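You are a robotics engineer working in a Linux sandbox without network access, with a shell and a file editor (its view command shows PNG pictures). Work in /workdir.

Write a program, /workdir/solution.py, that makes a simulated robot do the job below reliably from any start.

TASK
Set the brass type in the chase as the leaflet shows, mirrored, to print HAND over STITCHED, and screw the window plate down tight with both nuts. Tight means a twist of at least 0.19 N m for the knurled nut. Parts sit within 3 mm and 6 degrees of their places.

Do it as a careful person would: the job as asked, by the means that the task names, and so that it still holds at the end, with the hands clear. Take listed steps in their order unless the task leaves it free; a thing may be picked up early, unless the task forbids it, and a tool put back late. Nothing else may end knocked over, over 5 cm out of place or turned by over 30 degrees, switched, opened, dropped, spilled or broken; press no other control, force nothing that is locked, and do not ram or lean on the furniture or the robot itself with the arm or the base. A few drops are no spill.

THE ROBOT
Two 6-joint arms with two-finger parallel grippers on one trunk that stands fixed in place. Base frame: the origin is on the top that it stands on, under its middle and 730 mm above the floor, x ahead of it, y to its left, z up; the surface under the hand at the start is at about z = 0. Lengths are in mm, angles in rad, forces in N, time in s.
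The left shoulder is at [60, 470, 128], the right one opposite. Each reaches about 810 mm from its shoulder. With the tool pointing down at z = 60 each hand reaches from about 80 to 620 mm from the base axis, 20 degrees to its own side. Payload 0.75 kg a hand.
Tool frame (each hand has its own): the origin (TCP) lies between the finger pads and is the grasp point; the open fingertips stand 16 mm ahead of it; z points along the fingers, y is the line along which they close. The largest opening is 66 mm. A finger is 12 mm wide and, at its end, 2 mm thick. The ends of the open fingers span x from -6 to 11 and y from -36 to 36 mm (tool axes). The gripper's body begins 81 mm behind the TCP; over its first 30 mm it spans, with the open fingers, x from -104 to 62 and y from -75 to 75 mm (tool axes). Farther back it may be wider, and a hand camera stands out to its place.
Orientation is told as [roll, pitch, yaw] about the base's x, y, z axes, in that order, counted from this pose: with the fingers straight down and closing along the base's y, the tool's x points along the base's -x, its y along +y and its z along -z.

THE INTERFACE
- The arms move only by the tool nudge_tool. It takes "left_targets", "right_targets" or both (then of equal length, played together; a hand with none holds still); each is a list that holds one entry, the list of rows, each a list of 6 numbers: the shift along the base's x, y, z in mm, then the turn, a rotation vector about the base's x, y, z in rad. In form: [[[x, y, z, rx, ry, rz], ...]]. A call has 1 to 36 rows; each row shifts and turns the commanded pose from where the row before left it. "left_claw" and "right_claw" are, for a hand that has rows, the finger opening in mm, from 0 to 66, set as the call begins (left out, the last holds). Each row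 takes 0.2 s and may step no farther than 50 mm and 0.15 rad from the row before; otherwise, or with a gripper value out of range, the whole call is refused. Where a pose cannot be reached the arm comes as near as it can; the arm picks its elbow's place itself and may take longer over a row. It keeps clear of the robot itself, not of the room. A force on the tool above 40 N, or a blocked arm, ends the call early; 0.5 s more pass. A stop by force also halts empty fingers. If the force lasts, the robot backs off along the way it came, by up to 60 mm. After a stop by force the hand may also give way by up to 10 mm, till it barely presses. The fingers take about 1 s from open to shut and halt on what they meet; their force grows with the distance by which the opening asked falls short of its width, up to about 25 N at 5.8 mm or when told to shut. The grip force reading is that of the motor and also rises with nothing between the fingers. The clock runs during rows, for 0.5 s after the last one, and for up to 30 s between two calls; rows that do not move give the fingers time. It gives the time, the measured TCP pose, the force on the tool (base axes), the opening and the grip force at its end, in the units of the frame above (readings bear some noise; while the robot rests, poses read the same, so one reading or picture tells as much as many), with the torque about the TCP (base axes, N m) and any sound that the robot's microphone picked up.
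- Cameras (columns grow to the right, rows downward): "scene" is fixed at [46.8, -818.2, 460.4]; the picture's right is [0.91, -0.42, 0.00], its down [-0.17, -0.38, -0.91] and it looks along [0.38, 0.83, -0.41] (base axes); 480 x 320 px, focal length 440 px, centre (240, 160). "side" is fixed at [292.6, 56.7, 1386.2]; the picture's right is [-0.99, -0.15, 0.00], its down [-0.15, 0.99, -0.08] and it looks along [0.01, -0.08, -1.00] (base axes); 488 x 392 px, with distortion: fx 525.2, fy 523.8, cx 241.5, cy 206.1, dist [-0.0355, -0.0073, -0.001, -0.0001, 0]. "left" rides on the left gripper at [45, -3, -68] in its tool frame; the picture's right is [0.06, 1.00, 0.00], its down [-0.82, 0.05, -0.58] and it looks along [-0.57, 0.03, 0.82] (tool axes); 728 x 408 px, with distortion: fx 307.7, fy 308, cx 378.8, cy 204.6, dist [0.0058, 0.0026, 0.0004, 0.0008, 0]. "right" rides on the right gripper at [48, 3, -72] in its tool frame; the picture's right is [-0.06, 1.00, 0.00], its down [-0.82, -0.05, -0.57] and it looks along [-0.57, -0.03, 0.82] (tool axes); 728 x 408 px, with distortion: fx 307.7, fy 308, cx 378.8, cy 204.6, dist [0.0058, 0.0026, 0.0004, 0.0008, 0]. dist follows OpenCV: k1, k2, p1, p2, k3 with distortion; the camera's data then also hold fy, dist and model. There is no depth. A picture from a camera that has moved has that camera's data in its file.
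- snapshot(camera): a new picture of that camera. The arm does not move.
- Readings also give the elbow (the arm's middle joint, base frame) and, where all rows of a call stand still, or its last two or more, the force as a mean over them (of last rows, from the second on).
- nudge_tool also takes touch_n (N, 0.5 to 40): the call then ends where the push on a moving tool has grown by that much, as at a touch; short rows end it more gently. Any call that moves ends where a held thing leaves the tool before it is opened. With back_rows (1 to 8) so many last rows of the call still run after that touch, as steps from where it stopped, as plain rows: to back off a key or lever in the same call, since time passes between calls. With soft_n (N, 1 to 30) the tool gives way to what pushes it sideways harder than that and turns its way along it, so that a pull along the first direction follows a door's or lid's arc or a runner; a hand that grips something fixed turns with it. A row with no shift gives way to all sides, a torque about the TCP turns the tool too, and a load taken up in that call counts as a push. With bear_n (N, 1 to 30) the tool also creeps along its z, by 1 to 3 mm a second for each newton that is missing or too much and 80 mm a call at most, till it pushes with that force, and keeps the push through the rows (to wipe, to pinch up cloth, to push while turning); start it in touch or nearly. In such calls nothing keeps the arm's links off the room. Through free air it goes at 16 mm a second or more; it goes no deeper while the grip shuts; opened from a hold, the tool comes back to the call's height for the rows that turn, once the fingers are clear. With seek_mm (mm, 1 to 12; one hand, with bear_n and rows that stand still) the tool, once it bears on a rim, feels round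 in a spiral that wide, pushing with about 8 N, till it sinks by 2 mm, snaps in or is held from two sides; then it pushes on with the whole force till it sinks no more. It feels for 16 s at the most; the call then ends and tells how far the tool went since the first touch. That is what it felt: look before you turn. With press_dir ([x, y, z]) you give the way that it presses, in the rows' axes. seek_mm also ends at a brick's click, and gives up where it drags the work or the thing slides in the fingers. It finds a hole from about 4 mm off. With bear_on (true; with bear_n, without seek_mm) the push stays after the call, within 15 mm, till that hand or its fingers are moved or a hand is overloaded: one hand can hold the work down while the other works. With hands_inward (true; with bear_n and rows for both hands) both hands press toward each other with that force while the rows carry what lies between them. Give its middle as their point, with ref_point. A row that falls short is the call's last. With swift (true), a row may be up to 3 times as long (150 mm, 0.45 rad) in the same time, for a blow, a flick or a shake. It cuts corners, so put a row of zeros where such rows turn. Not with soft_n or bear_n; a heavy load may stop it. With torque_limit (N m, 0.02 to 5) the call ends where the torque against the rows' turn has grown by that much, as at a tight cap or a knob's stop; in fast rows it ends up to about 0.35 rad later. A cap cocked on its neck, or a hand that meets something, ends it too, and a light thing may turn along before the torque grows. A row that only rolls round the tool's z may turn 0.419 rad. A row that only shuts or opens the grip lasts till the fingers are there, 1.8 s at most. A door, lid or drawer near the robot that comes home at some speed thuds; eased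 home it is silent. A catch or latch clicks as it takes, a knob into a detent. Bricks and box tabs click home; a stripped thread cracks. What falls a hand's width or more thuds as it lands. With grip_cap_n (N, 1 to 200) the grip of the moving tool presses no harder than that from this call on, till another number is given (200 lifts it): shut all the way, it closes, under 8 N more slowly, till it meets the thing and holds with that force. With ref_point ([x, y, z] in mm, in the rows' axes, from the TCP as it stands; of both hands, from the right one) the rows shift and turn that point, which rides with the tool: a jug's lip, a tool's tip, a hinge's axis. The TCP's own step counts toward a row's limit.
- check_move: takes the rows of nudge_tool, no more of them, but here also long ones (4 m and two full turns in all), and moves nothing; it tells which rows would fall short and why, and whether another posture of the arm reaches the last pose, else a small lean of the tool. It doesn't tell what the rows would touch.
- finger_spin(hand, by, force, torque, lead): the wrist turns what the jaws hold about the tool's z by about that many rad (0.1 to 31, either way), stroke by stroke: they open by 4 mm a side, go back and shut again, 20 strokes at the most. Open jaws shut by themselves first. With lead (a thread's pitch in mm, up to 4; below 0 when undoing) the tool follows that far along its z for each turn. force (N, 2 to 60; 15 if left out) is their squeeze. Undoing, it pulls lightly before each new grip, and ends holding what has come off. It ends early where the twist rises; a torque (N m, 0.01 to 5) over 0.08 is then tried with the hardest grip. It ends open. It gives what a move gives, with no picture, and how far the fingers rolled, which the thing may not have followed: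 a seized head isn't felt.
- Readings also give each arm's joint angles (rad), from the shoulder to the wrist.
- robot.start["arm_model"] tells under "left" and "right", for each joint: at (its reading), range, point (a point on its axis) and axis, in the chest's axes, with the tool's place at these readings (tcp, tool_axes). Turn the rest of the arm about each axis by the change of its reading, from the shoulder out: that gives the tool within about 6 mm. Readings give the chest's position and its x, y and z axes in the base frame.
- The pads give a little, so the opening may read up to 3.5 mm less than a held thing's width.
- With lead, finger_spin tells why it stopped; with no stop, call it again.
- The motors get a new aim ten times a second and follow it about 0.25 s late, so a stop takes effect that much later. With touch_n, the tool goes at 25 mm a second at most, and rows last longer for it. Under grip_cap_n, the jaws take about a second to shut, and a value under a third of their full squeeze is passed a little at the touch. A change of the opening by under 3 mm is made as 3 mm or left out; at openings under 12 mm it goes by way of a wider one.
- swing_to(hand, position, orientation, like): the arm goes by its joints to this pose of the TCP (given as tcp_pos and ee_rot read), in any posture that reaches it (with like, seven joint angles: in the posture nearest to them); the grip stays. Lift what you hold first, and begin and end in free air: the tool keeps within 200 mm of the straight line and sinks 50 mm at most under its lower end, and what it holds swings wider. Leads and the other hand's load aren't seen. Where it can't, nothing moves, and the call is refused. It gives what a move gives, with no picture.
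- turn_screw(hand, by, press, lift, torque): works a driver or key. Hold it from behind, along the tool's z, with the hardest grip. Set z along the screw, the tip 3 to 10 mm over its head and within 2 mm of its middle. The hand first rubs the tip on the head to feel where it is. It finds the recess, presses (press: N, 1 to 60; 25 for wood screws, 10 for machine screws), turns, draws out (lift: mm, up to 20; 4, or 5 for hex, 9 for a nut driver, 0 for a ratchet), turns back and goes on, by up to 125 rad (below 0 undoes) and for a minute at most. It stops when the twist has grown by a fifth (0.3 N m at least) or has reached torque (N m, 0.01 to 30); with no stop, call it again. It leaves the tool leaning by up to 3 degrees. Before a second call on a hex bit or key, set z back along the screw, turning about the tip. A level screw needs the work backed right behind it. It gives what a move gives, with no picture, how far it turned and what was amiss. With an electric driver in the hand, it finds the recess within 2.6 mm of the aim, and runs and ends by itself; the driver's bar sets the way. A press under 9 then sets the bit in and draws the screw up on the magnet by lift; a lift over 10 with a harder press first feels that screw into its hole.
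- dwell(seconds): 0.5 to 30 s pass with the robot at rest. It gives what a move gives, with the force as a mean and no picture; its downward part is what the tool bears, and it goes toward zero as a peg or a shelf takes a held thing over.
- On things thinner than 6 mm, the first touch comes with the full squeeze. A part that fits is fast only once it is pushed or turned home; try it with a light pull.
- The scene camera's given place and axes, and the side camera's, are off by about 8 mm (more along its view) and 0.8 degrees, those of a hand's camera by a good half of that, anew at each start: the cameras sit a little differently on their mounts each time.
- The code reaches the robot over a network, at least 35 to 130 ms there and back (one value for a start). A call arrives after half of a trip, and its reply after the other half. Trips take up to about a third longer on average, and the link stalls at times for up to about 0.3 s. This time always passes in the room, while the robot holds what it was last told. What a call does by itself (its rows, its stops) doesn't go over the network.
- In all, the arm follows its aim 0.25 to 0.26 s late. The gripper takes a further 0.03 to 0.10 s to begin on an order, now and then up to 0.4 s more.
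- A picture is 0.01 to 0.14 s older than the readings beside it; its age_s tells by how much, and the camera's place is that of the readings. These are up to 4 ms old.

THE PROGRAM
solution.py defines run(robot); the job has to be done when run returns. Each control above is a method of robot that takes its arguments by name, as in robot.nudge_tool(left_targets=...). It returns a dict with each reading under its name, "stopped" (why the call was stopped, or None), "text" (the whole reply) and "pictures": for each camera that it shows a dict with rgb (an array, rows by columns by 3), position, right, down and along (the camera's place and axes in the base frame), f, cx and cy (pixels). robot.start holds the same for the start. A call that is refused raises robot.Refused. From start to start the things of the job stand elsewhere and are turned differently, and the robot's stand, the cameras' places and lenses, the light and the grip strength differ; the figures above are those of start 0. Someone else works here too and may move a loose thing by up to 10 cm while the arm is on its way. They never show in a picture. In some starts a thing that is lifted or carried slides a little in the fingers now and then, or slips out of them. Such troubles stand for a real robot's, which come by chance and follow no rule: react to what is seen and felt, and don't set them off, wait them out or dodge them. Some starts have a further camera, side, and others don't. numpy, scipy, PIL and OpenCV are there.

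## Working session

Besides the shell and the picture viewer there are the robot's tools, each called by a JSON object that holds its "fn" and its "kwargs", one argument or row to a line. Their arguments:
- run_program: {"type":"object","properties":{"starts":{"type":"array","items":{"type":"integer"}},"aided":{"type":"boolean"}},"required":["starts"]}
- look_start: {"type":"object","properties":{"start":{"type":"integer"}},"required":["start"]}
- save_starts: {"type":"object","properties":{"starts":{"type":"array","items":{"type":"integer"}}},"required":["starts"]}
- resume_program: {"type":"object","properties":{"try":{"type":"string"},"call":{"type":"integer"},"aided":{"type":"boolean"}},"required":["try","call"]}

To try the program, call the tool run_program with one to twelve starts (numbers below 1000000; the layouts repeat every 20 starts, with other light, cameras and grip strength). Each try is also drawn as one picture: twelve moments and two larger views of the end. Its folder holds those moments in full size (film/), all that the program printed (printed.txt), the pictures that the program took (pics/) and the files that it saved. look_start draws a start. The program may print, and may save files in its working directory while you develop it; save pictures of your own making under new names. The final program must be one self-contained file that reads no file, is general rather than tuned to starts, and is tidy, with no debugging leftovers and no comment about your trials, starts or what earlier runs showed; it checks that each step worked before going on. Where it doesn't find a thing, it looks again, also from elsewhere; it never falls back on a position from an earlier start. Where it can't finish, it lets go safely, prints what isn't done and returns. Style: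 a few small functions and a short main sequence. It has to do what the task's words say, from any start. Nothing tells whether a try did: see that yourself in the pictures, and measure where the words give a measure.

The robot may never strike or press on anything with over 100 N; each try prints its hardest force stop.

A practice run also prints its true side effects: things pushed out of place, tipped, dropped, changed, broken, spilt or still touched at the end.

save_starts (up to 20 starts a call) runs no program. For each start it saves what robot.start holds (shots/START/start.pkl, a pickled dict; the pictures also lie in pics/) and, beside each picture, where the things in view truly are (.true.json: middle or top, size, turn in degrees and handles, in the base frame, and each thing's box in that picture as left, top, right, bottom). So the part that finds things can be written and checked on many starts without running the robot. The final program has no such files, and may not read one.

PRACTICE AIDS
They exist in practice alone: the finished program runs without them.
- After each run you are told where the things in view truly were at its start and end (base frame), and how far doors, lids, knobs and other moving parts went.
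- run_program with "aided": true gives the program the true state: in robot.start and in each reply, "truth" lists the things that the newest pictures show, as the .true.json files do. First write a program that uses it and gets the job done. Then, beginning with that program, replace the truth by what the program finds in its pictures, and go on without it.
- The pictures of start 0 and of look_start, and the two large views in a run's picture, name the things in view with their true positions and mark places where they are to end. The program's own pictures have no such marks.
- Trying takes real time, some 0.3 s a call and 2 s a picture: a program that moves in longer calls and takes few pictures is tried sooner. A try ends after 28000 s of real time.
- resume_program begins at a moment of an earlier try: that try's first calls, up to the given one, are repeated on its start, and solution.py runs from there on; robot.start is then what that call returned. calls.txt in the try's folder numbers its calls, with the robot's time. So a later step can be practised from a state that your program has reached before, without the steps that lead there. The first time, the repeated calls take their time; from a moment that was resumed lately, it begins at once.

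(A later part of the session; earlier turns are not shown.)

```bash
cd /workdir && cat build.sh && cat src/log.py 2>/dev/null | head -80; ls; ls src
```

```text
#!/bin/bash
# build.sh [extra files]: concatenates the sources
cd /workdir; cat src/[a-w]_*.py "$@" > solution.py; python3 -m py_compile solution.py && wc -l solution.py
Ms.pkl
P.txt
__pycache__
b1.py
b2.py
b3.py
b4.py
base0.py
base1.py
build.sh
c1.py
chase_bench.pkl
crop.py
dev.py
e1.py
e2.py
e3.py
ed.py
f1.py
f10.py
f11.py
f2.py
f9.py
fg.npy
fing.pkl
g1.py
g2.py
gl1.py
gl2.py
h1.py
kin.py
log.py
m1.py
m2.py
m3.py
m4.py
mask1.npy
mkres.py
mont.py
n1.py
n2.py
n3.py
n4.py
n5.py
nn.py
p1.py
p2.py
p3.py
pics
py
q1.py
q2.py
q3.py
q4.py
q5.py
q6.py
r1.py
r2.py
rd.py
res.py
runs
s1.py
s2.py
s3.py
sc.py
sd.pkl
sheet.py
shots
sl.py
solution.py
spots.pkl
src
src_009
src_023
src_025
src_029
src_030
src_032
src_033
src_035
src_043
src_old
start0
t1.py
t2.py
t3.py
t4.py
t5.py
t6.py
t7.py
t8.py
t9.py
tab.py
tr.sh
v1.py
v2.py
v3.py
v4.py
view
vis0.py
x1.py
x10.py
x2.py
x3.py
x4.py
x5.py
x6.py
x7.py
x8.py
x9.py
z1.py
z2.py
a_geom.py
b_shapes.py
c_parts.py
d_view.py
e_find.py
f_arm.py
g_bench.py
h_plan.py
i_move.py
j_set.py
k_clamp.py
w_main.py
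```

```bash
cd /workdir && cat log.py; cat src/w_main.py; diff -r src src_043 && echo same
```

```text
import pickle as _pk, time as _time, sys as _sys, traceback as _tb
np.set_printoptions(precision=1, suppress=True, linewidth=190)
READS,  LOG, _S = [], [], dict(t=0, calls=0)
import builtins as _bi
_F = []
def print(*a, **k):
    if not _F: _F.append(open("trace.txt", "w"))
    _bi.print(*a, file=_F[0], flush=True)
    if str(a[0]).startswith(("END", "Not done", "The type", "RESULT")): _bi.print(*a)
def d6(a, b):
    m = inv(a) @ b
    return np.r_[m[:3, 3], np.degrees(rotvec(m))]
def _p(t): return "%s%s %s %.2f" % (t.name, "" if stands(t) else "~%.1f" % t.pose[2, 2], np.r_[middle_of(t), np.degrees(heading(t.pose))].round().astype(int), t.quality)
def _logged_look(self):
    reply = self.robot.snapshot(camera=self.hand)
    pic, t = reply["pictures"][self.hand], reply.get("truth") or []
    t = t["things"] if isinstance(t, dict) else t
    if _S["bench"].count >= 16 and _S.get("truth"):
        for x in t:
            if "plate" in x["name"] or "nut" in x["name"]: print("        TRUE", *[v for k, v in x.items() if k != "box"])
    v = self.view(pic).hide_fingers(self.opening)
    f = _sys._getframe(1)
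    while f.f_code.co_name in ("watch_held", "watch_chase", "w", "hover"): f = f.f_back
    LOG.append(dict(pic={**pic, "rgb": None}, snap=len(LOG) + _S.get("cal", 0), hand=v.hand, mount=self.mount, op=self.opening, h=self.hand, tag=f.f_code.co_name, t=self.reply["time"],
                    chase=_S["bench"].chase, count=_S["bench"].count, truth=t, held=self.held and (self.held.thing.name, self.held.hold)))
    v.n = len(LOG) - 1
    return v
Arm.look = _logged_look
_read = Arm.read
def _logged_read(self, reply):
    _S["t"] = reply["time"]; _S["calls"] += 1; _read(self, reply)
    if hasattr(self, "aim") and any(w in reply["text"] for w in ("short", "reach", "near")): print("   TEXT", _S["t"], reply["stopped"], [l[:300] for l in reply["text"].split("\n") if any(w in l for w in ("short", "reach", "near"))])
    if any(w in reply["text"] for w in ("crack", "thud", "sound", "heard", "click")): print("   SOUND", _S["t"], [l[:200] for l in reply["text"].split("\n") if any(w in l for w in ("crack", "thud", "sound", "heard", "click"))])
    if _time.time() - _T0 > globals().get("CAP", 3700) and not _S.get("cut"): _S["cut"] = 1; raise Unfinished("DEV TIME CAP")
    if hasattr(self, "aim"): READS.append((reply["time"], self.hand, self.joints, self.solve(self.aim, self.joints), reply[self.hand + "_wrist_force"], reply[self.hand + "_moment"], self.forward(self.joints)[1], self.opening, _sys._getframe(2).f_code.co_name))
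Arm.read = _logged_read
_binit = Bench.__init__
def _init(self, robot):
    _S["bench"] = self; _binit(self, robot)
Bench.__init__ = _init
def _wrap(name, before=None, after=None, space=None):
    space = space or globals()
    f = space[name] if isinstance(space, dict) else getattr(space, name)
    def w(*a, **k):
        if before: print(before(*a, **k))
        r = f(*a, **k)
        if after:
            t = after(r, *a, **k)
            if t: print(t)
        return r
    if isinstance(space, dict): space[name] = w
    else: setattr(space, name, w)
def _state(b):
    return dict(chase=b.chase, count=b.count, things=[t._replace(view=None)[:3] for t in b.things], free=b.free, green=b.green, mounts=[a.mount for a in b.arms], t=_S["t"], n=len(LOG))
STATES = []
def _mount(b):
    name = PARTS[b.count]; _S["seat"] = SEATS[b.count]; STATES.append(_state(b))
    return "== %s %d  t=%.0f view %d real %.0f cpu %.0f" % (name, b.count, _S["t"], len(LOG), _time.time() - _T0, _time.process_time())
_wrap("mount", _mount)
_wrap("survey", None, lambda r, b: "survey chase %s free %d\n  " % (None if b.chase is None else d6(np.eye(4), b.chase), b.free.sum()) + "\n  ".join(map(_p, b.things)), Bench)
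_wrap("search_for", lambda b, n, near: "  SEARCH %s near %s view %d" % (n, near, len(LOG)), None, Bench)
_wrap("sight", None, lambda r, b, h, g: "  sight v%d %s -> %s" % (len(LOG) - 1, _p(h), r and _p(r)))
_wrap("choose_grip", None, lambda r, b, t, *a: None if r else "  NO GRIP " + _p(t))
_wrap("pick", lambda b, g: "  pick %s skew %.1f cost %.2f direct %d lean %s op %.0f x %s z %s" % (g.arm.hand, norm(rotvec(g.skew)), g.cost, g.direct, g.lean and round(g.lean, 2), g.opening, *((g.thing.pose @ g.hold)[:3, [0, 2]].T * 10)),
      lambda r, b, g: "   held v%d op %.1f off %s" % (len(LOG) - 1, g.arm.opening, d6(g.hold, g.arm.held.hold)))
_wrap("put_aside", None, lambda r, b: "  ASIDE v%d %s" % (len(LOG) - 1, _p(b.things[-1])))
_fit = fit
def fit(*a, **k):
    r = _fit(*a, **k); _S["fitpose"] = r[0]; _S["q"] = _S.get("q", [])[-3:] + [r[1:]]; return r
_wrap("watch_chase", None, lambda r, b, reach, o=(): "    v%d %s q %.2f %.2f/%d C %s F %s" % (len(LOG) - 1, b.arm.held and d6(b.chase @ _S["seat"], b.arm.held.thing.pose), b.arm.held.thing.quality if b.arm.held else 0, *_S["q"][-1], d6(np.eye(4), b.chase)[[0, 1, 2, 5]], np.array(b.arm.reply[b.arm.hand + "_wrist_force"]).round().astype(int)))
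_wrap("in_place", None, lambda r, b: "   IN PLACE %s %s q %.2f/%d" % (r, d6(b.chase @ _S["seat"], _S["fitpose"]), *_S["q"][-1]))
def _roll(r, a, angle, *k, **kk):
    f = _sys._getframe(2).f_code.co_name; _S.setdefault("tw", [])
    if f == "tighten": _S["tw"].append("%.2f:%.2f" % (a.winding(), a.reply[a.hand + "_moment"][2]))
    if r: return "     ROLL STOP %s %.2f j6 %.2f op %.1f %s" % (f, angle, a.joints[5], a.opening, r[:70])
    if f == "screw_down": return "     stroke op %.1f" % a.opening
_wrap("roll", None, _roll, Arm)
def _tight(r, a, tw):
    t, _S["tw"] = _S["tw"], []
    return "     TIGHTEN %.2f %s op %.1f %s" % (np.mean(sorted(tw + [0] * 3)[-3:]), tight(tw), a.opening, " ".join(t[-8:]))
_wrap("tighten", None, _tight)
_wrap("surround_nut", None, lambda r, b, s, h, a=0: "   NUT v%d h %.1f -> %.1f fit %s q %.2f/%d hand %s" % (len(LOG) - 1, h, r, d6(b.chase @ s, _S["fitpose"]), *_S["q"][-1], d6(b.chase @ s, b.arm.pose)))
_wrap("regain", lambda b: "   TROUBLE %s" % (_sys._getframe(2).f_locals.get("trouble") or _sys._getframe(3).f_locals.get("trouble")))
_wrap("calibrate", None, lambda r, a: _S.update(cal=_S.get("cal", 0) + 1), Arm)
_wrap("find_chase", lambda b: "  FIND CHASE", None, Bench)
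_T0 = _time.time()
_run = run
def run(robot):
    try: globals().get("main", _run)(robot)
    except Unfinished as e: print("END", e)
    except Exception: print("END", _tb.format_exc())
    finally:
        import resource
        print("END t=%.0f calls %d views %d real %.0f cpu %.0f mem %.0f" % (_S["t"], _S["calls"], len(LOG), _time.time() - _T0, _time.process_time(), resource.getrusage(0).ru_maxrss / 1e3))
        _pk.dump(LOG, open("log.pkl", "wb")); _pk.dump(READS, open("reads.pkl", "wb")); _pk.dump(STATES + [_state(_S["bench"])], open("states.pkl", "wb"))


# ---------------------------------------------------------------- the job

def title(name):
    return {BLANK: "blank", "*": "lozenge", UNREAD: "block", NUT: NUT, PLATE: PLATE}.get(name, name + " block")


def seated(bench, thing):
    """Whether the thing is the next part and sits in its place, or is a nut on its stud."""
    name, seat = PARTS[bench.count], SEATS[bench.count]
    limits = (4, 4, 10, .2, .2, 4) if name == NUT else (3, 2.5, 3, .09, .09, .09)
    return thing.name == name and any((abs(offset(bench, seat, twin.pose)) < limits).all() for twin in twins(thing))


def in_place(bench):
    """Whether the part just let go of shows in its seat. If not, it is noted as a loose thing there."""
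    view = watch_chase(bench, 8)
    thing = Thing(PARTS[bench.count], bench.chase @ SEATS[bench.count], 1)
    pose, share, _ = fit(view, SHAPES[thing.name], thing.pose, [2, 2, 2, .02, .02, .04], bench.under(thing))
    if share > (0.47 if thing.name == PLATE else 0.55) and seated(bench, thing._replace(pose=pose)):
        return True
    bench.things.append(thing)
    return False


def ready(bench):
    """Whether the hand holds the next part so that it can put it in."""
    name, held = PARTS[bench.count], bench.arm.held
    return (held.direct and held.thing.name == name and fit_to_set(name, held.hold, 2.5) and bench.troubles < 3
            and effort(bench.arm, over(bench, SEATS[bench.count], 0, 0, 0)) < np.inf)


def attempt(bench):
    """Fetch the next part and put it in, or else put it on the mat for a better grip; whether it is mounted."""
    name, seat = PARTS[bench.count], SEATS[bench.count]
    if not (bench.arm.held or bench.on_stud):
        grip = find(bench, name)
        if not seated(bench, grip.thing):
            pick(bench, grip)
        else:
            bench.forget(*[thing for thing in bench.things if apart(thing, grip.thing) < 5])
            if name != NUT:
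                return True
            bench.on_stud = True
    if bench.arm.held:
        if not (ready(bench) and {PLATE: set_plate, NUT: start_nut}.get(name, set_block)(bench, seat)):
            put_aside(bench)
            return False
        bench.on_stud = name == NUT
    return screw_down(bench, seat) if bench.on_stud else in_place(bench)


def mount(bench):
    """Mount the next part, beginning again after trouble."""
    trouble, bench.failed, bench.on_stud, bench.strokes, bench.twists = None, [], False, 0, []
    last_survey = bench.surveys + 7
    for _ in range(20):
        if bench.surveys > last_survey:
            break
        try:
            if trouble:
                regain(bench)
            if isinstance(trouble, ChaseLost):
                bench.find_chase()
            trouble = None
            if attempt(bench):
                bench.count += 1
                return
        except (Trouble, bench.arm.robot.Refused) as error:
            trouble = error
    raise Unfinished(f"the {title(PARTS[bench.count])} could not be put in")


def prepare(bench):
    """Calibrate the cameras and find the things."""
    for _ in range(3):
        try:
            for arm in bench.arms:
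                arm.calibrate()
            return bench.survey()
        except (Trouble, bench.arms[0].robot.Refused):
            bench.use(None)
    raise Unfinished("the chase was not found")


def retire(bench):
    """Put down whatever is held, and take the hands clear."""
    for _ in range(3):
        try:
            if bench.arm:
                regain(bench)
                if bench.arm.held:
                    put_aside(bench)
            return bench.use(None)
        except (Trouble, Unfinished, bench.arm.robot.Refused):
            pass


def run(robot):
    bench = Bench(robot)
    try:
        prepare(bench)
        while bench.count < len(PARTS):
            mount(bench)
        print("The type is set and both nuts are tight.")
    except Unfinished as reason:
        print(f"Not done: {reason}. Still to mount: {', '.join(title(name) for name in PARTS[bench.count:])}.")
    finally:
        retire(bench)
same
```

```bash
cd /workdir && echo "CAP = 5400" > cap.py && ./build.sh log.py cap.py
```

```text
1848 solution.py
```

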